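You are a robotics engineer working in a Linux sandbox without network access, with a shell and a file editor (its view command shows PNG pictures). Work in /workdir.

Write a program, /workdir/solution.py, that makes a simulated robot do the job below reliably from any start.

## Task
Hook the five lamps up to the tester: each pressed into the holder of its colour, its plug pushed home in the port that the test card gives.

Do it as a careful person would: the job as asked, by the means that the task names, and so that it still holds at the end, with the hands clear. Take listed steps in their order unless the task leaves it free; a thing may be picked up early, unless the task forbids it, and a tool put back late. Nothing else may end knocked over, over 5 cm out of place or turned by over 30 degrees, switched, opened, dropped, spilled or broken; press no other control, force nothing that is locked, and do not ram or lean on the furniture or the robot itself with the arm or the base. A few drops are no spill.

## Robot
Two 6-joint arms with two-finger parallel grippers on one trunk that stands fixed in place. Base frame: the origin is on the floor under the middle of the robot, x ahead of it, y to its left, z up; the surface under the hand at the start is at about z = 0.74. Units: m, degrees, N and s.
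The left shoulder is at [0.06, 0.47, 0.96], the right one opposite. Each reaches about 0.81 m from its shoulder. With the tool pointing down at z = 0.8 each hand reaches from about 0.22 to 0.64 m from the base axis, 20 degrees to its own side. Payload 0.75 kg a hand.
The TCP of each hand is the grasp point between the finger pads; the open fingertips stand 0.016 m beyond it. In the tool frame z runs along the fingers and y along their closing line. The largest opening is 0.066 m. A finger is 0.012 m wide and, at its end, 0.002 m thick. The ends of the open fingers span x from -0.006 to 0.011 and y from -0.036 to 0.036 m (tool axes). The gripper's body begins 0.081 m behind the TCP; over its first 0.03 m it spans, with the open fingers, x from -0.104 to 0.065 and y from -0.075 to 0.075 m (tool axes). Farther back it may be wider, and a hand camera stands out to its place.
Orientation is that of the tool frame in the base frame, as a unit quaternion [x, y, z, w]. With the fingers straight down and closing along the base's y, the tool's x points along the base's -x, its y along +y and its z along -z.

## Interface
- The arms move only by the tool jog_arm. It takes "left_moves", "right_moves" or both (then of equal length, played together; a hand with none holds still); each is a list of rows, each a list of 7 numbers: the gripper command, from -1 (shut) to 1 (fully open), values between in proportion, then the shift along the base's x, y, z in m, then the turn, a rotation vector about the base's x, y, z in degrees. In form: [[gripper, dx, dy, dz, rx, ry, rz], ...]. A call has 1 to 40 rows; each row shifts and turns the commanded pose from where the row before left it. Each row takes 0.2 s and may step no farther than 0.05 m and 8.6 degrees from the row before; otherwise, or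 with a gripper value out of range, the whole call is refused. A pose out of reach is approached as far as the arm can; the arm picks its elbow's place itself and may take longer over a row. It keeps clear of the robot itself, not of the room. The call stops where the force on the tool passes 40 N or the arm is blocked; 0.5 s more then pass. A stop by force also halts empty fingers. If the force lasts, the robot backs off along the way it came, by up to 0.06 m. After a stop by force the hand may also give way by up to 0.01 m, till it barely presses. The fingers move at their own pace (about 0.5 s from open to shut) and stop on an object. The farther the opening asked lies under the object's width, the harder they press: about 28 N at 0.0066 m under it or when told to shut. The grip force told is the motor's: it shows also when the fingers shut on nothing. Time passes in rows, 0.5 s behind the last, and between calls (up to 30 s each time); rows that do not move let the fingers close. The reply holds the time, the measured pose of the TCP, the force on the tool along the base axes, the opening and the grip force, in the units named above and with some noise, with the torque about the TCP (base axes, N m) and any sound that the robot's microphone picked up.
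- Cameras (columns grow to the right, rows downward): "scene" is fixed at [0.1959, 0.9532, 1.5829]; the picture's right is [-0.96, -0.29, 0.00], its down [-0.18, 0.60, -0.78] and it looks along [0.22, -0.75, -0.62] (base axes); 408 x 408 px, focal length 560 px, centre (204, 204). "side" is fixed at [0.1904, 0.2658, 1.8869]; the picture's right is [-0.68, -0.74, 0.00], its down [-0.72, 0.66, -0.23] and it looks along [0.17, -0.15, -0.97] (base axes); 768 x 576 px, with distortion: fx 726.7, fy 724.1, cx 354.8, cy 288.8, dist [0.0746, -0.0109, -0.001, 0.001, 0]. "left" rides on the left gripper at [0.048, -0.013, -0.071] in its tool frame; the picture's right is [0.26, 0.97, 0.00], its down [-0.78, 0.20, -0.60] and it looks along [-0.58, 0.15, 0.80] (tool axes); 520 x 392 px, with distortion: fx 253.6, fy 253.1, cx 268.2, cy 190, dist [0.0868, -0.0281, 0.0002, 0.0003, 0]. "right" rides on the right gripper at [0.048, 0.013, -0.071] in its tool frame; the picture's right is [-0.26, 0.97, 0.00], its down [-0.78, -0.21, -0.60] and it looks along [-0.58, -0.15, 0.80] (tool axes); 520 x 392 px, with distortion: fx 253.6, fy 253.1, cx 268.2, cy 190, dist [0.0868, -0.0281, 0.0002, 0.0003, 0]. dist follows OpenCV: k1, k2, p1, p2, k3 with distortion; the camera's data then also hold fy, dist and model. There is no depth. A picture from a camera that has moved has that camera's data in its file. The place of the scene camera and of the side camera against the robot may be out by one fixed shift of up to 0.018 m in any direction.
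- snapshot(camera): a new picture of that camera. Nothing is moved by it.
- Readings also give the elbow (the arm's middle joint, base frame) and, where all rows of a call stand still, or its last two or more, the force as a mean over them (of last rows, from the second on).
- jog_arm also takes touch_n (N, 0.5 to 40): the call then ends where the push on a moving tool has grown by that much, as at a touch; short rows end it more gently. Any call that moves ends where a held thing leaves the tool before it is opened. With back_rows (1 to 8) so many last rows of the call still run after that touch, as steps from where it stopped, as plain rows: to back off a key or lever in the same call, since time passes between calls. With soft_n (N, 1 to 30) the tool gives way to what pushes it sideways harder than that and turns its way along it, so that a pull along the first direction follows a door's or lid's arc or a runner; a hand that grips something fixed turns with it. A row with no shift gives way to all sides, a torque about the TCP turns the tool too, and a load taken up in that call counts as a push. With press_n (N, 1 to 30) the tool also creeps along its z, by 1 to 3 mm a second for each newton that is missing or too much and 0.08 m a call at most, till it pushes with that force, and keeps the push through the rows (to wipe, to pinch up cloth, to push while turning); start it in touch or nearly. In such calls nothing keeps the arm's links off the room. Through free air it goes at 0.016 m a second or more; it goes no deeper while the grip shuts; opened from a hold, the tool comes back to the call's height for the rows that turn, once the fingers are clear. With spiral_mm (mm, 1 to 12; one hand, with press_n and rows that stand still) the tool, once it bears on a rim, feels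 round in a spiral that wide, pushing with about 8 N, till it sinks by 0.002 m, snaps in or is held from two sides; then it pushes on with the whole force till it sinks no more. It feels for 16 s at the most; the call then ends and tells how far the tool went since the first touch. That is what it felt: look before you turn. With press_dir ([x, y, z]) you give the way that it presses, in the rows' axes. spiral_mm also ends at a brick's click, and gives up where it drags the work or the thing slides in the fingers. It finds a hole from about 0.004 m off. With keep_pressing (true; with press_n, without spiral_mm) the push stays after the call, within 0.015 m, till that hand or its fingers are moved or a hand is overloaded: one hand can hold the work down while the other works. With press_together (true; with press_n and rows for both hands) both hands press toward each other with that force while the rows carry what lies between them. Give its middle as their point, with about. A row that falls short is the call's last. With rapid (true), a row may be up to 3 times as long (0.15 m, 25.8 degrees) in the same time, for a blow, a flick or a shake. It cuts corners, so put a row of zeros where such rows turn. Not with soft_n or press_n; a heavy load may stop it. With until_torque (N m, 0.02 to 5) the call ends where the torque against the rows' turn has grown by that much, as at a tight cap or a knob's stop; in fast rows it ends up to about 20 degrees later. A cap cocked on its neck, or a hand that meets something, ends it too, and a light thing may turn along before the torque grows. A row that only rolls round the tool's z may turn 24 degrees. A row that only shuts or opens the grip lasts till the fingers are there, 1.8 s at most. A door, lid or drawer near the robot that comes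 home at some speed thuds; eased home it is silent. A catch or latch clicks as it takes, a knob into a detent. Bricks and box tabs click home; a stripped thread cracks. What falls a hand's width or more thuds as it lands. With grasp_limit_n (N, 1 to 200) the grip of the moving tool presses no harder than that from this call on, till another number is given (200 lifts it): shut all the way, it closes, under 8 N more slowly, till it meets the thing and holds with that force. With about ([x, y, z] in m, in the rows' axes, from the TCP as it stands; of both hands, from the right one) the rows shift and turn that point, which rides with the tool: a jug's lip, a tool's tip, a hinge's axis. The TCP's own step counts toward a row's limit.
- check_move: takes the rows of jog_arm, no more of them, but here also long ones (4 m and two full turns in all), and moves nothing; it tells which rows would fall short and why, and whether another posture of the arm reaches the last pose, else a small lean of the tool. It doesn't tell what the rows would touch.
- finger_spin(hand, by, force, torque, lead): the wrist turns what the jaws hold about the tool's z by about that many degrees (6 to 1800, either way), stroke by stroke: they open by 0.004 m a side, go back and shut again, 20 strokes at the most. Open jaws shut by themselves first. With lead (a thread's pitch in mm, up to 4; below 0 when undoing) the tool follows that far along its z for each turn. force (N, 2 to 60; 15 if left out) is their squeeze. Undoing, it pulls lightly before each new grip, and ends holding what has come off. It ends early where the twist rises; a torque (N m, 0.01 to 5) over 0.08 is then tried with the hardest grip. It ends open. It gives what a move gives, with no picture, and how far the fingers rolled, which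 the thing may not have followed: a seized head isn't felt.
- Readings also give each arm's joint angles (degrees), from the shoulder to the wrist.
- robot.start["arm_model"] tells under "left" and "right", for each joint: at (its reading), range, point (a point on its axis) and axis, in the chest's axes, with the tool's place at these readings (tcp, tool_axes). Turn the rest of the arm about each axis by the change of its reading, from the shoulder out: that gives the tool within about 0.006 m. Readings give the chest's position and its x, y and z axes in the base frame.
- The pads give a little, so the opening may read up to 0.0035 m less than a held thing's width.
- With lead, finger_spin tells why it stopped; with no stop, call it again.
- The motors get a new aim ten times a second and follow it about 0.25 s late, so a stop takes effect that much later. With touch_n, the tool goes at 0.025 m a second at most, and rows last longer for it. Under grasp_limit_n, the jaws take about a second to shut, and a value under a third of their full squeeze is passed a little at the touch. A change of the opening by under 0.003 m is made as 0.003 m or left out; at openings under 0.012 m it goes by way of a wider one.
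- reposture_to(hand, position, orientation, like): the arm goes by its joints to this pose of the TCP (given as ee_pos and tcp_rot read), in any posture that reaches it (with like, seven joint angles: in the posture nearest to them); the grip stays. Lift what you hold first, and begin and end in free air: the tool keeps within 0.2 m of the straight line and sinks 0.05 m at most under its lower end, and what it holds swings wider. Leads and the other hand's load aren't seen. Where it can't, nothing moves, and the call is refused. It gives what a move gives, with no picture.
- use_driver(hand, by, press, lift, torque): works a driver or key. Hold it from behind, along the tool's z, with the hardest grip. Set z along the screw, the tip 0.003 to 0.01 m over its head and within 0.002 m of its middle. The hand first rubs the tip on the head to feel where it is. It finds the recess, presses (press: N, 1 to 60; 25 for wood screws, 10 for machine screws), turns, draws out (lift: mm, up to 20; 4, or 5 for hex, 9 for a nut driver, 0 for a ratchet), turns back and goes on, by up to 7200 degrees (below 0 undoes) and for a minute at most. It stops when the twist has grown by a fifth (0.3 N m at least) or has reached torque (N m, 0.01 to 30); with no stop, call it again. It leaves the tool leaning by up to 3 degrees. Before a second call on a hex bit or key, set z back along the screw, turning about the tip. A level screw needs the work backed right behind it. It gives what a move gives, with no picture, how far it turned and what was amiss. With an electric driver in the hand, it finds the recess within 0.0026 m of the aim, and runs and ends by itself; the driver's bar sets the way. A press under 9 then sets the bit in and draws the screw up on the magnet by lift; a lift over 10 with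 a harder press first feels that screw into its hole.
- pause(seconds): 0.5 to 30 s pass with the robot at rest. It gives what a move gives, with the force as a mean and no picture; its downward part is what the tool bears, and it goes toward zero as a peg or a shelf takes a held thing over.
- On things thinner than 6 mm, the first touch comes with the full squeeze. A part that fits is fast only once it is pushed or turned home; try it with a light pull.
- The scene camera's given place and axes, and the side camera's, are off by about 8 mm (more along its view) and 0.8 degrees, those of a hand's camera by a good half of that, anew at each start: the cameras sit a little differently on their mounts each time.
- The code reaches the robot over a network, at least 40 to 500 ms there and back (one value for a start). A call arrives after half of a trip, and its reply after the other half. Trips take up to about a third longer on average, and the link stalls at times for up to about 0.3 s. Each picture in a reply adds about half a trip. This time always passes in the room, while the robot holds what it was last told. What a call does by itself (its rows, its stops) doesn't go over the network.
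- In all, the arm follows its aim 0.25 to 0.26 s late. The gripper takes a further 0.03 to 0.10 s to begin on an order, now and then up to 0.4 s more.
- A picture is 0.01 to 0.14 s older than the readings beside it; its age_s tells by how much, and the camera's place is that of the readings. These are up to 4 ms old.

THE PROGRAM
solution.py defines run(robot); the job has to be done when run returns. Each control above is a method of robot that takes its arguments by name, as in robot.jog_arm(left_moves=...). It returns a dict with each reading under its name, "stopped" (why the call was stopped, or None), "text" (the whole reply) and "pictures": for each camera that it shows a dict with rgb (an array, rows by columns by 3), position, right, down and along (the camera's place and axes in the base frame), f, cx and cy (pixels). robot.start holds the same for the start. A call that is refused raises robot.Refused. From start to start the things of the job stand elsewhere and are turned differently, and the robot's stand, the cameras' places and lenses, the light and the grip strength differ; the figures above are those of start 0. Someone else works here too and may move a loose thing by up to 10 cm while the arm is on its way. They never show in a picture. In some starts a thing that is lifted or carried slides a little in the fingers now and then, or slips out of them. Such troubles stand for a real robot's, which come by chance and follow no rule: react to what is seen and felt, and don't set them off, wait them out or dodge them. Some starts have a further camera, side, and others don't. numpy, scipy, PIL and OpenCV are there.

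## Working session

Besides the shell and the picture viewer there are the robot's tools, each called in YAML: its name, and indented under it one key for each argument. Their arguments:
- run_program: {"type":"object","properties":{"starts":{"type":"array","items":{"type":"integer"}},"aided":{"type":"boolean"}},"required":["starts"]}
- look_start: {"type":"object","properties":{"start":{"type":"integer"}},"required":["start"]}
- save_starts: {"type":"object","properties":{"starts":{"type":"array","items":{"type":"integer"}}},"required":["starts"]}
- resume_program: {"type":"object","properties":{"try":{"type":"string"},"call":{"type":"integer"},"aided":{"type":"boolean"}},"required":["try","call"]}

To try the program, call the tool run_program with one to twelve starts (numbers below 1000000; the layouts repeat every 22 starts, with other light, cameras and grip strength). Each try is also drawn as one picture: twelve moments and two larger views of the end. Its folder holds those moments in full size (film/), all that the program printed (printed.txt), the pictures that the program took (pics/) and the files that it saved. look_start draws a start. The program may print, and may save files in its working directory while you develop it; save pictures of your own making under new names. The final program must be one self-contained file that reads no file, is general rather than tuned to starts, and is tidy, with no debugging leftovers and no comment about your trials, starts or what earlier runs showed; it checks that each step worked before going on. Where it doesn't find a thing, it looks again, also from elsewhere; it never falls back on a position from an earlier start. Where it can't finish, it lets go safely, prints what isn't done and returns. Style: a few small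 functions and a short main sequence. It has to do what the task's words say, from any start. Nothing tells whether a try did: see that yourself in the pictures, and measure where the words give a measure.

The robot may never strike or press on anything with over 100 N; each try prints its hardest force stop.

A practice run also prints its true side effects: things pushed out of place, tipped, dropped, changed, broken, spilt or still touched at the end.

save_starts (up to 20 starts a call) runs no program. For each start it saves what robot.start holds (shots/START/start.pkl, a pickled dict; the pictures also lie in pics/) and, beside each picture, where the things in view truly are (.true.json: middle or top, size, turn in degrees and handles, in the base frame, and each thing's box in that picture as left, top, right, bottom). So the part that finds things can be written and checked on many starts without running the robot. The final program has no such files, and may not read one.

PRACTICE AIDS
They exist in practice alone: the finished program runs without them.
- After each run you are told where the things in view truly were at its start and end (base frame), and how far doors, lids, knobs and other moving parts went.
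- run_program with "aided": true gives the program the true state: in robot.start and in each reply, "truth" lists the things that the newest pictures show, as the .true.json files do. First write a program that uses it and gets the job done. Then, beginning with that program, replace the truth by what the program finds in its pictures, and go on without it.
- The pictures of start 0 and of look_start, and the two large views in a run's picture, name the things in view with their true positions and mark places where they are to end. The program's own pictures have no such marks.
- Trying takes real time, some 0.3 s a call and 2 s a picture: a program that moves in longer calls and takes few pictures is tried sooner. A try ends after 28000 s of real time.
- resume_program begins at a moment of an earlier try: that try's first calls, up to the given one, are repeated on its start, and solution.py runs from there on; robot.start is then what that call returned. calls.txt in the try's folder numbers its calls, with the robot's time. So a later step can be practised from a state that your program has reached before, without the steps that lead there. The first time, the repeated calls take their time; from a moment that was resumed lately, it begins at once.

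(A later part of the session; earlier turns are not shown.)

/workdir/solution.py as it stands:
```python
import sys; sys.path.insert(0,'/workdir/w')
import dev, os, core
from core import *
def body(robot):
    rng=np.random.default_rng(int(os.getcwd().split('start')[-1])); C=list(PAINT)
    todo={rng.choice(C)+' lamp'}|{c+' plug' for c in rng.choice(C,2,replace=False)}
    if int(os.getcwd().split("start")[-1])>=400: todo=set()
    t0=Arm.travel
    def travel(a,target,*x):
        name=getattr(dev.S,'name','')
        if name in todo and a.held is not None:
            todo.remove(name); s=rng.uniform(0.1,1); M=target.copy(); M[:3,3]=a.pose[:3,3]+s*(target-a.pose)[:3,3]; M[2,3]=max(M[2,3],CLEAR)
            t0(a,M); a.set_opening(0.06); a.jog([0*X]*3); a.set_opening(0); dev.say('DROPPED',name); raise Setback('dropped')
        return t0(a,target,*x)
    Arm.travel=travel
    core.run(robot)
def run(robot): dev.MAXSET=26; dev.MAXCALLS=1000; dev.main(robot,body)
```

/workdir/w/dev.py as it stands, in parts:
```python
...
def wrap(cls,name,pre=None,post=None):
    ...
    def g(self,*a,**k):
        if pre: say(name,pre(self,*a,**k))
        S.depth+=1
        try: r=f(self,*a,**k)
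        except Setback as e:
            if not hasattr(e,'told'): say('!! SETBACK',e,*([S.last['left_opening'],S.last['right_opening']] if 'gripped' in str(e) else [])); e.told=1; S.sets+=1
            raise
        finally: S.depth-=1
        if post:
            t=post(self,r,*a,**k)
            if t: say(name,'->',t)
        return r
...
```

run_program:
  starts: [331,333,335,339,400,404,405,406,408,414,416,419]
  aided: true

```text
start 331: the program ran to its end; ended at 1563 s after 640 calls; force stops 2, the hardest at 40 N; side effects: none; picture: runs/063_start331/film.png
truly, at the start (base frame, m): orange lamp lead middle [0.413, 0.131, 0.747]; orange plate lamp middle [0.553, 0.13, 0.774], turned -112.0 degrees; orange lamp plug middle [0.321, 0.006, 0.746], turned -113.0 degrees; red lamp lead middle [0.402, -0.268, 0.747]; red plate lamp middle [0.553, -0.299, 0.774], turned -93.0 degrees; red lamp plug middle [0.335, -0.144, 0.746], turned -99.0 degrees; white lamp lead middle [0.437, 0.286, 0.747]; white plate lamp middle [0.594, 0.232, 0.774], turned -112.0 degrees; white lamp plug middle [0.3, 0.252, 0.746], turned 41.0 degrees; blue lamp lead middle [0.385, -0.339, 0.747]; blue plate lamp middle [0.551, -0.354, 0.774], turned -93.0 degrees; blue lamp plug middle [0.275, -0.251, 0.746], turned 120.0 degrees; green lamp lead middle [0.422, 0.215, 0.747]; green plate lamp middle [0.573, 0.181, 0.774], turned -112.0 degrees; green lamp plug middle [0.31, 0.129, 0.746], turned -104.0 degrees; lamp tester middle [0.496, -0.068, 0.768], turned -86.0 degrees
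truly, at the end (base frame, m): orange lamp lead middle [0.414, -0.047, 0.788]; orange plate lamp middle [0.49, 0.028, 0.807], turned -98.0 degrees; orange lamp plug middle [0.426, -0.074, 0.766], turned -61.0 degrees; red lamp lead middle [0.396, -0.042, 0.761]; red plate lamp middle [0.493, -0.02, 0.807], turned -62.0 degrees; red lamp plug middle [0.422, 0.023, 0.766], turned -89.0 degrees; white lamp lead middle [0.398, -0.081, 0.769]; white plate lamp middle [0.496, -0.068, 0.807], turned -158.0 degrees; white lamp plug middle [0.435, -0.168, 0.767], turned 93.0 degrees; blue lamp lead middle [0.381, -0.094, 0.767]; blue plate lamp middle [0.5, -0.116, 0.807], turned -91.0 degrees; blue lamp plug middle [0.425, -0.025, 0.766], turned 94.0 degrees; green lamp lead middle [0.437, -0.143, 0.775]; green plate lamp middle [0.503, -0.164, 0.807], turned -140.0 degrees; green lamp plug middle [0.431, -0.121, 0.766], turned -39.0 degrees; brown kit mailer right inner wall middle [0.365, 0.508, 0.741], turned to 0.0 degrees (shut 90.0, open 0.0)
truly, parts that move: brown kit mailer right inner wall turns from 90 (shut) to 0 (open) degrees: 0 at the start, 0 to 0 on the way, 0 at the end

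start 333: the program ran to its end; ended at 1028 s after 476 calls; force stops 0; side effects: none; picture: runs/063_start333/film.png
truly, at the start (base frame, m): orange lamp lead middle [0.401, 0.196, 0.747]; orange plate lamp middle [0.527, 0.258, 0.774], turned -85.0 degrees; orange lamp plug middle [0.374, 0.044, 0.746], turned -87.0 degrees; red lamp lead middle [0.394, -0.197, 0.747]; red plate lamp middle [0.543, -0.242, 0.774], turned -98.0 degrees; red lamp plug middle [0.339, -0.068, 0.746], turned -105.0 degrees; white lamp lead middle [0.353, 0.346, 0.747]; white plate lamp middle [0.517, 0.368, 0.774], turned -85.0 degrees; white lamp plug middle [0.246, 0.254, 0.746], turned 67.0 degrees; blue lamp lead middle [0.372, -0.267, 0.747]; blue plate lamp middle [0.535, -0.297, 0.774], turned -98.0 degrees; blue lamp plug middle [0.27, -0.169, 0.746], turned 115.0 degrees; green lamp lead middle [0.372, 0.275, 0.747]; green plate lamp middle [0.522, 0.313, 0.774], turned -85.0 degrees; green lamp plug middle [0.31, 0.149, 0.746], turned -78.0 degrees; lamp rack middle [0.522, 0.313, 0.751], turned -85.0 degrees
truly, at the end (base frame, m): orange lamp lead middle [0.437, 0.11, 0.766]; orange plate lamp middle [0.55, 0.09, 0.807], turned -116.0 degrees; orange lamp plug middle [0.456, 0.019, 0.766], turned 72.0 degrees; red lamp lead middle [0.467, 0.149, 0.782]; red plate lamp middle [0.535, 0.044, 0.807], turned -169.0 degrees; red lamp plug middle [0.485, 0.11, 0.766], turned 67.0 degrees; white lamp lead middle [0.403, 0.011, 0.767]; white plate lamp middle [0.521, -0.002, 0.807], turned -115.0 degrees; white lamp plug middle [0.427, -0.073, 0.766], turned 72.0 degrees; blue lamp lead middle [0.403, -0.001, 0.777]; blue plate lamp middle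 [0.507, -0.048, 0.807], turned -79.0 degrees; blue lamp plug middle [0.469, 0.065, 0.766], turned -107.0 degrees; green lamp lead middle [0.423, -0.005, 0.761]; green plate lamp middle [0.492, -0.093, 0.807], turned -135.0 degrees; green lamp plug middle [0.439, -0.026, 0.766], turned -111.0 degrees; fixings packet middle [0.335, 0.47, 0.75], turned -4.0 degrees

start 335: the program ran to its end; ended at 1771 s after 729 calls; force stops 0; side effects: none; picture: runs/063_start335/film.png
truly, at the start (base frame, m): orange lamp lead middle [0.348, 0.126, 0.747]; orange plate lamp middle [0.479, 0.174, 0.774], turned -91.0 degrees; orange lamp plug middle [0.305, -0.023, 0.746], turned -93.0 degrees; red lamp lead middle [0.318, -0.203, 0.747]; red plate lamp middle [0.472, -0.214, 0.774], turned -85.0 degrees; red lamp plug middle [0.235, -0.089, 0.746], turned -92.0 degrees; white lamp lead middle [0.316, 0.28, 0.747]; white plate lamp middle [0.482, 0.284, 0.774], turned -91.0 degrees; white lamp plug middle [0.2, 0.2, 0.746], turned 61.0 degrees; blue lamp lead middle [0.311, -0.276, 0.747]; blue plate lamp middle [0.477, -0.269, 0.774], turned -85.0 degrees; blue lamp plug middle [0.19, -0.203, 0.746], turned 128.0 degrees; green lamp lead middle [0.327, 0.208, 0.747]; green plate lamp middle [0.481, 0.229, 0.774], turned -91.0 degrees; green lamp plug middle [0.252, 0.089, 0.746], turned -84.0 degrees; lamp tester middle [0.427, -0.018, 0.768], turned -96.0 degrees
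truly, at the end (base frame, m): orange lamp lead middle [0.373, -0.026, 0.785]; orange plate lamp middle [0.433, 0.081, 0.807], turned 12.0 degrees; orange lamp plug middle [0.355, -0.007, 0.766], turned -130.0 degrees; red lamp lead middle [0.336, 0.038, 0.767]; red plate lamp middle [0.428, 0.033, 0.807], turned -82.0 degrees; red lamp plug middle [0.365, 0.088, 0.766], turned -134.0 degrees; white lamp lead middle [0.333, -0.057, 0.768]; white plate lamp middle [0.423, -0.015, 0.807], turned -121.0 degrees; white lamp plug middle [0.345, -0.103, 0.766], turned 153.0 degrees; blue lamp lead middle [0.306, -0.021, 0.764]; blue plate lamp middle [0.418, -0.062, 0.807], turned -90.0 degrees; blue lamp plug middle [0.359, 0.04, 0.766], turned -121.0 degrees; green lamp lead middle [0.349, -0.036, 0.786]; green plate lamp middle [0.413, -0.11, 0.807], turned -139.0 degrees; green lamp plug middle [0.35, -0.055, 0.766], turned -99.0 degrees; gold bolt pot middle [0.375, -0.595, 0.769], turned 21.0 degrees

start 339: the program ran to its end; ended at 1332 s after 607 calls; force stops 0; side effects: none; picture: runs/063_start339/film.png
truly, at the start (base frame, m): orange lamp lead middle [0.454, 0.171, 0.747]; orange plate lamp middle [0.593, 0.188, 0.774], turned -104.0 degrees; orange lamp plug middle [0.379, 0.036, 0.746], turned -106.0 degrees; red lamp lead middle [0.384, -0.252, 0.747]; red plate lamp middle [0.537, -0.276, 0.774], turned -90.0 degrees; red lamp plug middle [0.312, -0.132, 0.746], turned -97.0 degrees; white lamp lead middle [0.458, 0.328, 0.747]; white plate lamp middle [0.621, 0.295, 0.774], turned -104.0 degrees; white lamp plug middle [0.327, 0.276, 0.746], turned 48.0 degrees; blue lamp lead middle [0.371, -0.324, 0.747]; blue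 plate lamp middle [0.538, -0.331, 0.774], turned -90.0 degrees; blue lamp plug middle [0.257, -0.242, 0.746], turned 123.0 degrees; green lamp lead middle [0.453, 0.255, 0.747]; green plate lamp middle [0.607, 0.241, 0.774], turned -104.0 degrees; green lamp plug middle [0.353, 0.156, 0.746], turned -97.0 degrees; brown kit mailer middle [0.365, 0.74, 0.741], turned -90.0 degrees
truly, at the end (base frame, m): orange lamp lead middle [0.445, -0.011, 0.767]; orange plate lamp middle [0.558, 0.034, 0.807], turned -84.0 degrees; orange lamp plug middle [0.466, -0.041, 0.765], turned 76.0 degrees; red lamp lead middle [0.435, -0.006, 0.77]; red plate lamp middle [0.545, -0.013, 0.807], turned -63.0 degrees; red lamp plug middle [0.492, 0.051, 0.766], turned 76.0 degrees; white lamp lead middle [0.435, -0.046, 0.776]; white plate lamp middle [0.533, -0.059, 0.807], turned -149.0 degrees; white lamp plug middle [0.443, -0.135, 0.766], turned 76.0 degrees; blue lamp lead middle [0.415, -0.059, 0.775]; blue plate lamp middle [0.521, -0.106, 0.807], turned -83.0 degrees; blue lamp plug middle [0.478, 0.004, 0.766], turned 77.0 degrees; green lamp lead middle [0.431, -0.055, 0.777]; green plate lamp middle [0.509, -0.152, 0.807], turned -129.0 degrees; green lamp plug middle [0.454, -0.088, 0.766], turned -103.0 degrees; fixings packet middle [0.335, 0.42, 0.75], turned -4.0 degrees
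truly, parts that move: brown kit mailer right inner wall turns from 90 (shut) to 0 (open) degrees: 0 at the start, 0 to 0 on the way, 0 at the end

start 400: the program ran to its end; ended at 906 s after 418 calls; force stops 0; side effects: none; picture: runs/063_start400/film.png
truly, at the start (base frame, m): orange lamp lead middle [0.391, 0.066, 0.747]; orange plate lamp middle [0.511, 0.139, 0.774], turned -80.0 degrees; orange lamp plug middle [0.378, -0.088, 0.746], turned -82.0 degrees; red lamp lead middle [0.317, -0.296, 0.747]; red plate lamp middle [0.461, -0.352, 0.774], turned -102.0 degrees; red lamp plug middle [0.271, -0.163, 0.746], turned -109.0 degrees; white lamp lead middle [0.329, 0.211, 0.747]; white plate lamp middle [0.492, 0.247, 0.774], turned -80.0 degrees; white lamp plug middle [0.231, 0.11, 0.746], turned 72.0 degrees; blue lamp lead middle [0.289, -0.364, 0.747]; blue plate lamp middle [0.45, -0.406, 0.774], turned -102.0 degrees; blue lamp plug middle [0.195, -0.259, 0.746], turned 111.0 degrees; green lamp lead middle [0.355, 0.142, 0.747]; green plate lamp middle [0.501, 0.193, 0.774], turned -80.0 degrees; green lamp plug middle [0.305, 0.011, 0.746], turned -72.0 degrees; lamp rack middle [0.456, -0.379, 0.751], turned -102.0 degrees
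truly, at the end (base frame, m): orange lamp lead middle [0.399, -0.075, 0.765]; orange plate lamp middle [0.478, -0.059, 0.807], turned -105.0 degrees; orange lamp plug middle [0.422, -0.164, 0.766], turned 99.0 degrees; red lamp lead middle [0.379, -0.127, 0.766]; red plate lamp middle [0.484, -0.107, 0.807], turned -74.0 degrees; red lamp plug middle [0.41, -0.069, 0.766], turned 107.0 degrees; white lamp lead middle [0.393, -0.189, 0.76]; white plate lamp middle [0.491, -0.154, 0.807], turned -81.0 degrees; white lamp plug middle [0.437, -0.259, 0.766], turned -81.0 degrees; blue lamp lead middle [0.371, -0.176, 0.774]; blue plate lamp middle [0.498, -0.202, 0.807], turned -94.0 degrees; blue lamp plug middle [0.415, -0.117, 0.765], turned 98.0 degrees; green lamp lead middle [0.401, -0.224, 0.765]; green plate lamp middle [0.504, -0.249, 0.807], turned -99.0 degrees; green lamp plug middle [0.428, -0.211, 0.767], turned -94.0 degrees; brown kit mailer right outer wall middle [0.315, 0.477, 0.741], turned to 0.0 degrees (shut 90.0, open 0.0)
truly, parts that move: brown kit mailer right outer wall turns from 90 (shut) to 0 (open) degrees: 0 at the start, 0 to 0 on the way, 0 at the end

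start 404: the program ran to its end; ended at 1150 s after 461 calls; force stops 1, the hardest at 40 N; side effects: none; picture: runs/063_start404/film.png
truly, at the start (base frame, m): orange lamp lead middle [0.379, 0.059, 0.747]; orange plate lamp middle [0.515, 0.093, 0.774], turned -98.0 degrees; orange lamp plug middle [0.32, -0.083, 0.746], turned -99.0 degrees; red lamp lead middle [0.353, -0.275, 0.747]; red plate lamp middle [0.505, -0.306, 0.774], turned -92.0 degrees; red lamp plug middle [0.286, -0.151, 0.746], turned -99.0 degrees; white lamp lead middle [0.364, 0.217, 0.747]; white plate lamp middle [0.53, 0.202, 0.774], turned -98.0 degrees; white lamp plug middle [0.24, 0.15, 0.746], turned 55.0 degrees; blue lamp lead middle [0.337, -0.346, 0.747]; blue plate lamp middle [0.502, -0.361, 0.774], turned -92.0 degrees; blue lamp plug middle [0.226, -0.258, 0.746], turned 121.0 degrees; green lamp lead middle [0.368, 0.143, 0.747]; green plate lamp middle [0.522, 0.147, 0.774], turned -98.0 degrees; green lamp plug middle [0.28, 0.033, 0.746], turned -90.0 degrees; lamp rack middle [0.523, 0.147, 0.751], turned -98.0 degrees
truly, at the end (base frame, m): orange lamp lead middle [0.379, -0.006, 0.765]; orange plate lamp middle [0.476, -0.014, 0.807], turned -103.0 degrees; orange lamp plug middle [0.4, -0.104, 0.766], turned 85.0 degrees; red lamp lead middle [0.378, -0.024, 0.763]; red plate lamp middle [0.473, -0.061, 0.807], turned -63.0 degrees; red lamp plug middle [0.407, -0.009, 0.766], turned -43.0 degrees; white lamp lead middle [0.382, -0.091, 0.774]; white plate lamp middle [0.469, -0.109, 0.807], turned -154.0 degrees; white lamp plug middle [0.394, -0.2, 0.766], turned -92.0 degrees; blue lamp lead middle [0.376, -0.137, 0.787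]; blue plate lamp middle [0.466, -0.157, 0.807], turned -78.0 degrees; blue lamp plug middle [0.403, -0.055, 0.766], turned 62.0 degrees; green lamp lead middle [0.395, -0.132, 0.766]; green plate lamp middle [0.462, -0.205, 0.807], turned -127.0 degrees; green lamp plug middle [0.397, -0.152, 0.766], turned 17.0 degrees; brown kit mailer right front ear middle [0.273, 0.535, 0.741], turned to -0.0 degrees (shut 90.0, open 0.0)
truly, parts that move: brown kit mailer right front ear turns from 90 (shut) to 0 (open) degrees: -0 at the start, -0 to -0 on the way, -0 at the end

start 405: the program ran to its end; ended at 1288 s after 505 calls; force stops 0; side effects: none; picture: runs/063_start405/film.png
truly, at the start (base frame, m): orange lamp lead middle [0.454, 0.171, 0.747]; orange plate lamp middle [0.593, 0.188, 0.774], turned -104.0 degrees; orange lamp plug middle [0.379, 0.036, 0.746], turned -106.0 degrees; red lamp lead middle [0.384, -0.252, 0.747]; red plate lamp middle [0.537, -0.276, 0.774], turned -90.0 degrees; red lamp plug middle [0.312, -0.132, 0.746], turned -97.0 degrees; white lamp lead middle [0.458, 0.328, 0.747]; white plate lamp middle [0.621, 0.295, 0.774], turned -104.0 degrees; white lamp plug middle [0.327, 0.276, 0.746], turned 48.0 degrees; blue lamp lead middle [0.371, -0.324, 0.747]; blue plate lamp middle [0.538, -0.331, 0.774], turned -90.0 degrees; blue lamp plug middle [0.257, -0.242, 0.746], turned 123.0 degrees; green lamp lead middle [0.453, 0.255, 0.747]; green plate lamp middle [0.607, 0.241, 0.774], turned -104.0 degrees; green lamp plug middle [0.353, 0.156, 0.746], turned -97.0 degrees; lamp tester middle [0.533, -0.059, 0.768], turned -105.0 degrees
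truly, at the end (base frame, m): orange lamp lead middle [0.457, 0.058, 0.765]; orange plate lamp middle [0.56, 0.034, 0.807], turned -138.0 degrees; orange lamp plug middle [0.469, -0.04, 0.766], turned -101.0 degrees; red lamp lead middle [0.442, -0.002, 0.768]; red plate lamp middle [0.547, -0.013, 0.807], turned -63.0 degrees; red lamp plug middle [0.493, 0.052, 0.766], turned -107.0 degrees; white lamp lead middle [0.427, -0.04, 0.764]; white plate lamp middle [0.534, -0.059, 0.807], turned -116.0 degrees; white lamp plug middle [0.443, -0.133, 0.766], turned -90.0 degrees; blue lamp lead middle [0.421, -0.054, 0.764]; blue plate lamp middle [0.521, -0.105, 0.807], turned -80.0 degrees; blue lamp plug middle [0.481, 0.006, 0.766], turned -108.0 degrees; green lamp lead middle [0.427, -0.057, 0.771]; green plate lamp middle [0.508, -0.151, 0.807], turned -145.0 degrees; green lamp plug middle [0.455, -0.087, 0.766], turned -104.0 degrees; fixings packet middle [0.335, 0.42, 0.75], turned -4.0 degrees
truly, parts that move: brown kit mailer right inner wall turns from 90 (shut) to 0 (open) degrees: 0 at the start, 0 to 0 on the way, 0 at the end

start 406: the program ran to its end; ended at 892 s after 423 calls; force stops 0; side effects: none; picture: runs/063_start406/film.png
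truly, at the start (base frame, m): orange lamp lead middle [0.411, -0.034, 0.747]; orange plate lamp middle [0.543, 0.016, 0.774], turned -91.0 degrees; orange lamp plug middle [0.369, -0.182, 0.746], turned -92.0 degrees; red lamp lead middle [0.468, -0.357, 0.747]; red plate lamp middle [0.623, -0.36, 0.774], turned -82.0 degrees; red lamp plug middle [0.38, -0.248, 0.746], turned -89.0 degrees; white lamp lead middle [0.378, 0.121, 0.747]; white plate lamp middle [0.545, 0.126, 0.774], turned -91.0 degrees; white lamp plug middle [0.263, 0.04, 0.746], turned 61.0 degrees; blue lamp lead middle [0.466, -0.43, 0.747]; blue plate lamp middle [0.631, -0.414, 0.774], turned -82.0 degrees; blue lamp plug middle [0.341, -0.364, 0.746], turned 131.0 degrees; green lamp lead middle [0.39, 0.048, 0.747]; green plate lamp middle [0.544, 0.071, 0.774], turned -91.0 degrees; green lamp plug middle [0.316, -0.071, 0.746], turned -83.0 degrees; lamp rack middle [0.544, 0.071, 0.751], turned -91.0 degrees
truly, at the end (base frame, m): orange lamp lead middle [0.389, -0.102, 0.769]; orange plate lamp middle [0.501, -0.072, 0.807], turned -137.0 degrees; orange lamp plug middle [0.422, -0.16, 0.766], turned -92.0 degrees; red lamp lead middle [0.412, -0.115, 0.768]; red plate lamp middle [0.496, -0.12, 0.807], turned -84.0 degrees; red lamp plug middle [0.432, -0.064, 0.766], turned -143.0 degrees; white lamp lead middle [0.377, -0.19, 0.773]; white plate lamp middle [0.49, -0.167, 0.807], turned -119.0 degrees; white lamp plug middle [0.411, -0.255, 0.766], turned 84.0 degrees; blue lamp lead middle [0.37, -0.17, 0.776]; blue plate lamp middle [0.485, -0.215, 0.807], turned -101.0 degrees; blue lamp plug middle [0.428, -0.112, 0.766], turned 97.0 degrees; green lamp lead middle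 [0.363, -0.216, 0.772]; green plate lamp middle [0.48, -0.263, 0.807], turned -125.0 degrees; green lamp plug middle [0.416, -0.207, 0.766], turned -149.0 degrees; brown kit mailer right front ear middle [0.273, 0.485, 0.741], turned to -0.0 degrees (shut 90.0, open 0.0)
truly, parts that move: brown kit mailer right front ear turns from 90 (shut) to 0 (open) degrees: -0 at the start, -0 to -0 on the way, -0 at the end

start 408: the program ran to its end; ended at 1166 s after 474 calls; force stops 0; side effects: none; picture: runs/063_start408/film.png
truly, at the start (base frame, m): orange lamp lead middle [0.438, 0.05, 0.747]; orange plate lamp middle [0.578, 0.063, 0.774], turned -106.0 degrees; orange lamp plug middle [0.359, -0.083, 0.746], turned -108.0 degrees; red lamp lead middle [0.505, -0.309, 0.747]; red plate lamp middle [0.647, -0.369, 0.774], turned -104.0 degrees; red lamp plug middle [0.463, -0.175, 0.746], turned -111.0 degrees; white lamp lead middle [0.447, 0.207, 0.747]; white plate lamp middle [0.608, 0.169, 0.774], turned -106.0 degrees; white lamp plug middle [0.314, 0.159, 0.746], turned 46.0 degrees; blue lamp lead middle [0.475, -0.376, 0.747]; blue plate lamp middle [0.634, -0.423, 0.774], turned -104.0 degrees; blue lamp plug middle [0.384, -0.268, 0.746], turned 109.0 degrees; green lamp lead middle [0.439, 0.134, 0.747]; green plate lamp middle [0.593, 0.116, 0.774], turned -106.0 degrees; green lamp plug middle [0.337, 0.038, 0.746], turned -98.0 degrees; lamp tester middle [0.568, -0.163, 0.768], turned -80.0 degrees
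truly, at the end (base frame, m): orange lamp lead middle [0.467, -0.099, 0.774]; orange plate lamp middle [0.542, -0.073, 0.807], turned -135.0 degrees; orange lamp plug middle [0.493, -0.18, 0.766], turned -83.0 degrees; red lamp lead middle [0.436, -0.14, 0.765]; red plate lamp middle [0.551, -0.121, 0.807], turned -81.0 degrees; red lamp plug middle [0.475, -0.087, 0.766], turned 101.0 degrees; white lamp lead middle [0.456, -0.202, 0.767]; white plate lamp middle [0.561, -0.168, 0.807], turned -127.0 degrees; white lamp plug middle [0.512, -0.275, 0.766], turned 101.0 degrees; blue lamp lead middle [0.452, -0.197, 0.763]; blue plate lamp middle [0.57, -0.215, 0.807], turned -97.0 degrees; blue lamp plug middle [0.484, -0.133, 0.766], turned 162.0 degrees; green lamp lead middle [0.483, -0.211, 0.766]; green plate lamp middle [0.579, -0.262, 0.807], turned -110.0 degrees; green lamp plug middle [0.502, -0.228, 0.766], turned -78.0 degrees; brown kit mailer right front ear middle [0.323, 0.485, 0.741], turned to -0.0 degrees (shut 90.0, open 0.0)
truly, parts that move: brown kit mailer right front ear turns from 90 (shut) to 0 (open) degrees: -0 at the start, -0 to -0 on the way, -0 at the end

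start 414: the program ran to its end; ended at 1074 s after 428 calls; force stops 0; side effects: none; picture: runs/063_start414/film.png
truly, at the start (base frame, m): orange lamp lead middle [0.421, 0.161, 0.747]; orange plate lamp middle [0.534, 0.245, 0.774], turned -75.0 degrees; orange lamp plug middle [0.422, 0.007, 0.746], turned -76.0 degrees; red lamp lead middle [0.444, -0.241, 0.747]; red plate lamp middle [0.585, -0.305, 0.774], turned -105.0 degrees; red lamp plug middle [0.407, -0.105, 0.746], turned -112.0 degrees; white lamp lead middle [0.347, 0.3, 0.747]; white plate lamp middle [0.505, 0.351, 0.774], turned -75.0 degrees; white lamp plug middle [0.258, 0.19, 0.746], turned 77.0 degrees; blue lamp lead middle [0.412, -0.307, 0.747]; blue plate lamp middle [0.571, -0.358, 0.774], turned -105.0 degrees; blue lamp plug middle [0.324, -0.197, 0.746], turned 108.0 degrees; green lamp lead middle [0.378, 0.234, 0.747]; green plate lamp middle [0.519, 0.298, 0.774], turned -75.0 degrees; green lamp plug middle [0.34, 0.098, 0.746], turned -67.0 degrees; lamp rack middle [0.519, 0.298, 0.751], turned -75.0 degrees
truly, at the end (base frame, m): orange lamp lead middle [0.408, 0.048, 0.766]; orange plate lamp middle [0.523, 0.058, 0.807], turned -98.0 degrees; orange lamp plug middle [0.448, -0.034, 0.766], turned 86.0 degrees; red lamp lead middle [0.432, 0.032, 0.771]; red plate lamp middle [0.52, 0.01, 0.807], turned -69.0 degrees; red lamp plug middle [0.454, 0.062, 0.766], turned -93.0 degrees; white lamp lead middle [0.397, -0.071, 0.765]; white plate lamp middle [0.517, -0.038, 0.807], turned -80.0 degrees; white lamp plug middle [0.442, -0.129, 0.766], turned -57.0 degrees; blue lamp lead middle [0.405, -0.053, 0.762]; blue plate lamp middle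 [0.514, -0.086, 0.807], turned -91.0 degrees; blue lamp plug middle [0.451, 0.014, 0.766], turned -98.0 degrees; green lamp lead middle [0.426, -0.074, 0.765]; green plate lamp middle [0.511, -0.134, 0.807], turned -108.0 degrees; green lamp plug middle [0.445, -0.082, 0.766], turned -132.0 degrees; brown kit mailer right inner wall middle [0.365, 0.508, 0.741], turned to 0.0 degrees (shut 90.0, open 0.0)
truly, parts that move: brown kit mailer right inner wall turns from 90 (shut) to 0 (open) degrees: 0 at the start, 0 to 0 on the way, 0 at the end

start 416: the program ran to its end; ended at 975 s after 419 calls; force stops 0; side effects: none; picture: runs/063_start416/film.png
truly, at the start (base frame, m): orange lamp lead middle [0.378, 0.036, 0.747]; orange plate lamp middle [0.492, 0.118, 0.774], turned -75.0 degrees; orange lamp plug middle [0.378, -0.119, 0.746], turned -77.0 degrees; red lamp lead middle [0.382, -0.332, 0.747]; red plate lamp middle [0.524, -0.392, 0.774], turned -104.0 degrees; red lamp plug middle [0.34, -0.197, 0.746], turned -111.0 degrees; white lamp lead middle [0.305, 0.175, 0.747]; white plate lamp middle [0.464, 0.225, 0.774], turned -75.0 degrees; white lamp plug middle [0.216, 0.066, 0.746], turned 77.0 degrees; blue lamp lead middle [0.352, -0.399, 0.747]; blue plate lamp middle [0.511, -0.446, 0.774], turned -104.0 degrees; blue lamp plug middle [0.261, -0.291, 0.746], turned 109.0 degrees; green lamp lead middle [0.336, 0.109, 0.747]; green plate lamp middle [0.478, 0.171, 0.774], turned -75.0 degrees; green lamp plug middle [0.297, -0.026, 0.746], turned -68.0 degrees; lamp rack middle [0.518, -0.419, 0.751], turned -104.0 degrees
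truly, at the end (base frame, m): orange lamp lead middle [0.409, -0.06, 0.776]; orange plate lamp middle [0.494, -0.048, 0.807], turned -103.0 degrees; orange lamp plug middle [0.431, -0.147, 0.766], turned 94.0 degrees; red lamp lead middle [0.382, -0.1, 0.762]; red plate lamp middle [0.496, -0.095, 0.807], turned -77.0 degrees; red lamp plug middle [0.424, -0.052, 0.766], turned 163.0 degrees; white lamp lead middle [0.383, -0.198, 0.768]; white plate lamp middle [0.499, -0.143, 0.807], turned -93.0 degrees; white lamp plug middle [0.436, -0.243, 0.766], turned 93.0 degrees; blue lamp lead middle [0.406, -0.181, 0.784]; blue plate lamp middle [0.502, -0.191, 0.807], turned -77.0 degrees; blue lamp plug middle [0.428, -0.099, 0.765], turned 134.0 degrees; green lamp lead middle [0.412, -0.241, 0.771]; green plate lamp middle [0.505, -0.239, 0.807], turned -97.0 degrees; green lamp plug middle [0.434, -0.195, 0.766], turned 93.0 degrees; brown kit mailer right outer wall middle [0.315, 0.477, 0.741], turned to 0.0 degrees (shut 90.0, open 0.0)
truly, parts that move: brown kit mailer right outer wall turns from 90 (shut) to 0 (open) degrees: 0 at the start, 0 to 0 on the way, 0 at the end

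start 419: the program ran to its end; ended at 1109 s after 441 calls; force stops 1, the hardest at 46 N; side effects: none; picture: runs/063_start419/film.png
truly, at the start (base frame, m): orange lamp lead middle [0.413, 0.131, 0.747]; orange plate lamp middle [0.553, 0.13, 0.774], turned -112.0 degrees; orange lamp plug middle [0.321, 0.006, 0.746], turned -113.0 degrees; red lamp lead middle [0.402, -0.268, 0.747]; red plate lamp middle [0.553, -0.299, 0.774], turned -93.0 degrees; red lamp plug middle [0.335, -0.144, 0.746], turned -99.0 degrees; white lamp lead middle [0.437, 0.286, 0.747]; white plate lamp middle [0.594, 0.232, 0.774], turned -112.0 degrees; white lamp plug middle [0.3, 0.252, 0.746], turned 41.0 degrees; blue lamp lead middle [0.385, -0.339, 0.747]; blue plate lamp middle [0.551, -0.354, 0.774], turned -93.0 degrees; blue lamp plug middle [0.275, -0.251, 0.746], turned 120.0 degrees; green lamp lead middle [0.422, 0.215, 0.747]; green plate lamp middle [0.573, 0.181, 0.774], turned -112.0 degrees; green lamp plug middle [0.31, 0.129, 0.746], turned -104.0 degrees; lamp tester middle [0.496, -0.068, 0.768], turned -86.0 degrees
truly, at the end (base frame, m): orange lamp lead middle [0.403, 0.026, 0.766]; orange plate lamp middle [0.49, 0.028, 0.807], turned -124.0 degrees; orange lamp plug middle [0.426, -0.074, 0.766], turned 97.0 degrees; red lamp lead middle [0.381, -0.035, 0.762]; red plate lamp middle [0.493, -0.02, 0.807], turned -63.0 degrees; red lamp plug middle [0.422, 0.023, 0.766], turned -95.0 degrees; white lamp lead middle [0.406, -0.12, 0.761]; white plate lamp middle [0.496, -0.068, 0.807], turned -106.0 degrees; white lamp plug middle [0.433, -0.168, 0.766], turned -52.0 degrees; blue lamp lead middle [0.386, -0.105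, 0.769]; blue plate lamp middle [0.499, -0.116, 0.807], turned -71.0 degrees; blue lamp plug middle [0.425, -0.025, 0.765], turned 165.0 degrees; green lamp lead middle [0.432, -0.125, 0.771]; green plate lamp middle [0.502, -0.164, 0.807], turned -144.0 degrees; green lamp plug middle [0.43, -0.12, 0.766], turned 169.0 degrees; fixings packet middle [0.335, 0.42, 0.75], turned -4.0 degrees
truly, parts that move: brown kit mailer right inner wall turns from 90 (shut) to 0 (open) degrees: 0 at the start, 0 to 0 on the way, 0 at the end
```

```bash
cd /workdir; cp w/good_051.py solution.py; mkdir -p w_old16 && cp w/p*.py w/core.py w_old16/; for d in runs/063*; do echo "## $d $(grep -c 'push SNAP' $d/log.txt) snap, $(grep -c 'push FAIL' $d/log.txt) fail, $(grep -c 'poke MISS' $d/log.txt) miss"; grep -E "SETBACK|ABORT|Error|fish_out ->|heard: pop|All five|Not done|check ->|DROPPED" $d/log.txt | sed 's/^ *\([0-9]*\) *[0-9]* */\1 /; s/!! SETBACK/!/' | cut -c1-70 | tr '\n' '|'; echo; done
```

```text
## runs/063_start331 10 snap, 3 fail, 1 miss
70 DROPPED red plug|70 ! dropped|70 ! the red plug slipped out of the fingers|256 DROPPED orange lamp|256 ! dropped|262 ! no hand can get at the orange lamp|264 ! no hand can get at the orange lamp|266 ! no hand can get at the orange lamp|276 ! the fingers did not get round the orange plug|305 fish_out -> (307,136,747 h-90 e-0)(304,-126,751 h-48 e2)|478 DROPPED blue plug|478 ! dropped|478 ! the blue plug slipped out of the fingers|639 check -> []|640 PRINT All five lamps are hooked up.|
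## runs/063_start333 10 snap, 0 fail, 1 miss
98 DROPPED red lamp|98 ! dropped|232 DROPPED white plug|232 ! dropped|232 ! the white plug slipped out of the fingers|351 DROPPED blue plug|351 ! dropped|351 ! the blue plug slipped out of the fingers|475 check -> []|476 PRINT All five lamps are hooked up.|
## runs/063_start335 10 snap, 3 fail, 2 miss
43 DROPPED orange lamp|43 ! dropped|43 ! the orange lamp slipped out of the fingers|60 ! the orange lamp does not show from near by|71 ! no hand can get at the orange lamp|73 ! no hand can get at the orange lamp|97 fish_out -> (305,67,748 h-90 e-0)(343,183,748 h42 e2)|183 DROPPED orange plug|183 ! dropped|183 ! the orange plug slipped out of the fingers|271 DROPPED red plug|271 ! dropped|271 ! the red plug slipped out of the fingers|384 ! the white plug is not where it was|459 ! the white plug is not where it was|728 check -> []|729 PRINT All five lamps are hooked up.|
## runs/063_start339 10 snap, 1 fail, 2 miss
33 DROPPED orange lamp|33 ! dropped|44 ! the fingers did not get round the orange lamp|56 ! the orange lamp was not gripped 0.0 0.066|206 DROPPED red plug|206 ! dropped|206 ! the red plug slipped out of the fingers|560 DROPPED blue plug|560 ! dropped|560 ! the blue plug slipped out of the fingers|606 check -> []|607 PRINT All five lamps are hooked up.|
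## runs/063_start400 10 snap, 1 fail, 0 miss
417 check -> []|418 PRINT All five lamps are hooked up.|
## runs/063_start404 9 snap, 2 fail, 0 miss
460 check -> []|461 PRINT All five lamps are hooked up.|
## runs/063_start405 10 snap, 1 fail, 3 miss
156 ! the other hand does not see the tester|170 ! the red plug is not where it was|504 check -> []|505 PRINT All five lamps are hooked up.|
## runs/063_start406 10 snap, 0 fail, 0 miss
182 ! the other hand cannot reach the tester|422 check -> []|423 PRINT All five lamps are hooked up.|
## runs/063_start408 10 snap, 0 fail, 1 miss
83 ! the other hand cannot reach the tester|243 ! the fingers did not get round the white plug|473 check -> []|474 PRINT All five lamps are hooked up.|
## runs/063_start414 10 snap, 1 fail, 0 miss
281 > heard: pop|427 check -> []|428 PRINT All five lamps are hooked up.|
## runs/063_start416 10 snap, 1 fail, 0 miss
418 check -> []|419 PRINT All five lamps are hooked up.|
## runs/063_start419 10 snap, 1 fail, 0 miss
440 check -> []|441 PRINT All five lamps are hooked up.|
```

```bash
cd /workdir; awk '$1>=150 && $1<=200' runs/063_start405/log.txt | grep -vE "land ->|see_held" | cut -c1-170 | head -60; grep -E "push |heard|stopped" runs/063_start404/log.txt | cut -c1-150 | grep -B2 -A2 -E "FAIL|stopp"; grep -B3 -A3 -E "stopped" runs/063_start419/log.txt | grep -v " fit " | cut -c1-200
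```

```text
 151   388     #35 look right [468.  49. 780.] [ 55.  56.  61. -19.  31.  86.]
 151   388        fit red plug 0.80 (488,52,766 h-13 e2) d[0.2 0.1 0.0 0.0 -0.4 0.2] 
 151   388       fit tester 0.82 (535,-56,800 h-13 e2) d[-0.1 0.6 0.2 -0.1 0.1 0.2] 
 154   395    poke in (-2.4 -0.6 1.0) (5.4 0.2 0.1) q56,60 slip -0,-5
 154   395    hold_down left y 96
 156   399     #36 look left [490. 126. 950.] [38. 27. 75.  3. 59. -8.]
 156   399       fit tester 0.48 (535,-56,800 h-13 e2) FAIL
 156   399       fit tester 0.47 (530,-54,795 h-13 e0) FAIL
 156   399     !! SETBACK the other hand does not see the tester
 163   419    brace 0.0 F [-4.6  4.6 -3.8] at [-78. 162. 180.] [38. 27. 70.  3. 64. -8.]
 164   423    push FAIL 15.9N 5.4 6.2 7.0 7.4 9.7 12.4 (12.4 1.2 0.3) F [ 9 22 17 11 12]
 165   423    #37 look right [486.  45. 780.] [ 53.  58.  57. -17.  33.  83.]
 165   423       fit red plug 0.82 (505,49,766 h-13 e1) d[-0.5 -0.0 0.1 0.1 1.0 -0.5] 
 165   423      fit tester 0.82 (536,-57,799 h-14 e2) d[1.0 -0.4 -0.4 0.1 -0.3 -1.1] 
 167   427  plan -> left cost 1.84 angle 30 skew 0 rolls -10,0 goal (-56,96,-29 h0 e0)
 170   439   #38 look left [430.  40. 854.] [ 61.  44.  70. -41.  63.  61.]
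 170   439     fit tester 0.47 (536,-57,799 h-14 e2) FAIL
 170   439     fit tester 0.40 (510,-84,780 h-22 e-5) FAIL
 170   439      fit red plug 0.02 (505,49,766 h-14 e2) FAIL
 170   439   see_seated -> red plug False  true [0.492, 0.051, 0.766] tilt 90 rel [-71.  94.  -2.]
 170   439   !! SETBACK the red plug is not where it was
 170   439  PRINT the red plug is not where it was; trying again
 170   439  recover 
 170   439  find red plug
 172   447   #39 look left [404.  46. 903.] [ 57.  35.  70. -19.  66.  63.]
 172   447     fit tester 0.92 (535,-73,807 h-18 e4) d[3.2 -15.8 7.6 3.8 -2.1 -4.1] 
 172   447      fit red plug 0.83 (513,37,778 h-14 e3) d[-0.2 -0.5 -0.4 -2.1 2.9 2.6] 
 172   447   see_seated -> red plug [-0.2 -0.5 -0.4 -2.1 2.9 2.6]  true [0.492, 0.051, 0.766] tilt 90 rel [-71.  94.  -2.]
 172   447  find -> (513,37,778 h-14 e3) true [0.492, 0.051, 0.766] tilt 90 rel [-71.  94.  -2.]
 172   447  plan -> left cost 3.01 angle 40 skew 0 rolls -10,0 goal (-56,96,-29 h0 e0)
 175   452   #40 look left [423.  31. 850.] [ 64.  43.  77. -56.  57.  74.]
 175   452     fit tester 0.86 (521,-87,808 h-20 e4) d[-8.9 -18.0 2.2 -0.9 0.3 -1.4] 
 175   452      fit red plug 0.85 (501,23,779 h-16 e2) d[-0.7 -0.1 0.0 -1.7 3.0 2.3] 
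 175   452   see_seated -> red plug [-0.7 -0.1 0.0 -1.7 3.0 2.3]  true [0.492, 0.051, 0.766] tilt 90 rel [-71.  94.  -2.]
 175   452   plan -> left cost 3.01 angle 40 skew 0 rolls -10,0 goal (-56,96,-29 h0 e0)
 175   452  approach -> left cost 3.01 angle 40 skew 0 rolls -10,0 goal (-56,96,-29 h0 e0)
 178   458   #41 look left [455.  20. 815.] [ 61.  50.  70. -55.  53.  71.]
 178   458     fit red plug 0.85 (499,25,776 h-16 e3) d[-2.5 0.7 -3.0 0.7 -0.3 0.2] 
 180   463  pick -> opening 0.011 off [-1.0 0.0 0.2 0.0 0.0 0.0]
 180   463   hold_down right y 96
 182   467    #42 look right [ 452. -120.  974.] [44. 29. 66. -6. 77. 30.]
 182   467      fit tester 0.93 (535,-61,795 h-14 e1) d[3.6 28.8 -14.2 -2.9 3.0 5.8] 
 185   477    brace -7.0 F [-4.2 -2.4 15.3] at [34. -2. 11.] [29. 55. 59. 46. 46. -8.]
 186   478    brace -13.0 F [ 4.2  0.3 22.5] at [34. -2. 11.] [29. 55. 59. 46. 46. -8.]
 187   480    brace -19.0 F [ 1.6  1.3 30.8] at [34. -2. 11.] [29. 55. 60. 45. 46. -8.]
 191   488      > heard: snap
 193   494   brace 0.0 F [ 6.6  3.4 -5.1] at [37. 28.  3.] [29. 54. 59. 44. 48. -5.]
 194   499   push SNAP 9.2N 5.5 5.8 5.9 6.0 6.6 (6.6 1.5 -2.9) F [11 20 16 18]
 196   502 mount =========== blue lamp
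 196   502  plan -> right cost 0.54 angle 115 skew 0 rolls 20,0 goal (0,-48,2 h0 e-90)
 199   513   #43 look right [ 499. -320.  874.] [ 27.  20. 104. -29.  44.  66.]
 199   513     fit tester 0.00 (521,-87,808 h-20 e4) FAIL
 199   513     fit tester 0.08 (570,-133,789 h-29 e16) FAIL
 199   513     fit blue lamp 0.52 (530,-330,769 h155 e-8) d[1.9 0.3 18.8 0.1 8.0 -0.9] 
 199   513     fit blue lamp 0.58 (526,-328,794 h155 e28) d[9.8 -0.3 2.8 -0.0 -0.8 -0.5] 
 199   513     fit blue lamp 0.61 (524,-327,771 h155 e-22) d[-0.3 -0.1 0.6 0.0 1.8 0.1] 
 199   513     fit blue lamp 0.91 (536,-333,765 h-110 e-89) d[-3.3 2.0 -3.8 -0.0 0.2 0.2] 
 199   513  approach -> right cost 0.55 angle 115 skew 0 rolls 20,0 goal (0,-48,2 h0 e-90)
 110   292       > heard: snap
 113   304    push SNAP 13.6N 4.8 5.7 6.6 6.9 10.7 (10.7 -0.5 -0.4) F [24 19 25 18]
 150   398    push FAIL 25.2N 11.1 11.2 11.3 11.5 12.0 12.3 12.5 12.8 13.3 16.7 26.3 (26.3 0.9 -8.3) F [15 20 16 19 22 22 26 26 33 30]
 152   401     > heard: snap
 199   513       > stopped in row 8 (left hand): the force on the tool passed its limit at 40 N (the readings are from after the stop); the commanded 
 201   520    push FAIL 20.3N 4.7 5.1 5.5 6.0 6.4 6.7 6.7 6.7 6.8 6.8 8.5 (8.5 0.6 0.3) F [29 19 20 34 37 37 35 33 23 28]
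 227   580      > heard: snap
 230   592   push SNAP 11.5N 8.1 8.4 8.5 8.5 8.6 8.6 (8.6 0.2 -0.7) F [14 18 15 16 23]
 287   746     land -> off [-6.1 -7.8 -10.0 0.0 0.5 -1.0] z822 w4.0 k1.3 (-31.5 3N) (-12.5 12N) (-10.0 10N)
 288   748     brace -7.0 F [-16.9  20.4  28. ] at [-27.  58.  30.] [ 38.  49.  76.  76.  40. -11.]
 292   755       > heard: snap
 293   757       > stopped in row 5 (left hand): the force on the tool passed its limit at 46 N (the readings are from after the stop); the commanded pose is now the measured one
 294   759    brace 0.0 F [ 3.9 -2.4 -4.9] at [-29.  72.  54.] [38. 46. 76. 72. 40. -6.]
 295   764    push SNAP 13.6N 4.5 5.4 6.6 9.1 10.7 (10.7 1.1 0.1) F [19 16 21 22]
 297   768 mount =========== orange lamp
```

```bash
cd /workdir; cp w/core.py solution.py; cp w/core.py w/cand_064.py; python3 -c "import ast;ast.parse(open('solution.py').read())"; grep -nE "open\(|truth|pickle|import" solution.py
```

```text
7:import contextlib
8:import itertools
9:import re
11:import cv2
12:import numpy as np
13:from scipy.optimize import linear_sum_assignment
14:from scipy.spatial.transform import Rotation
```

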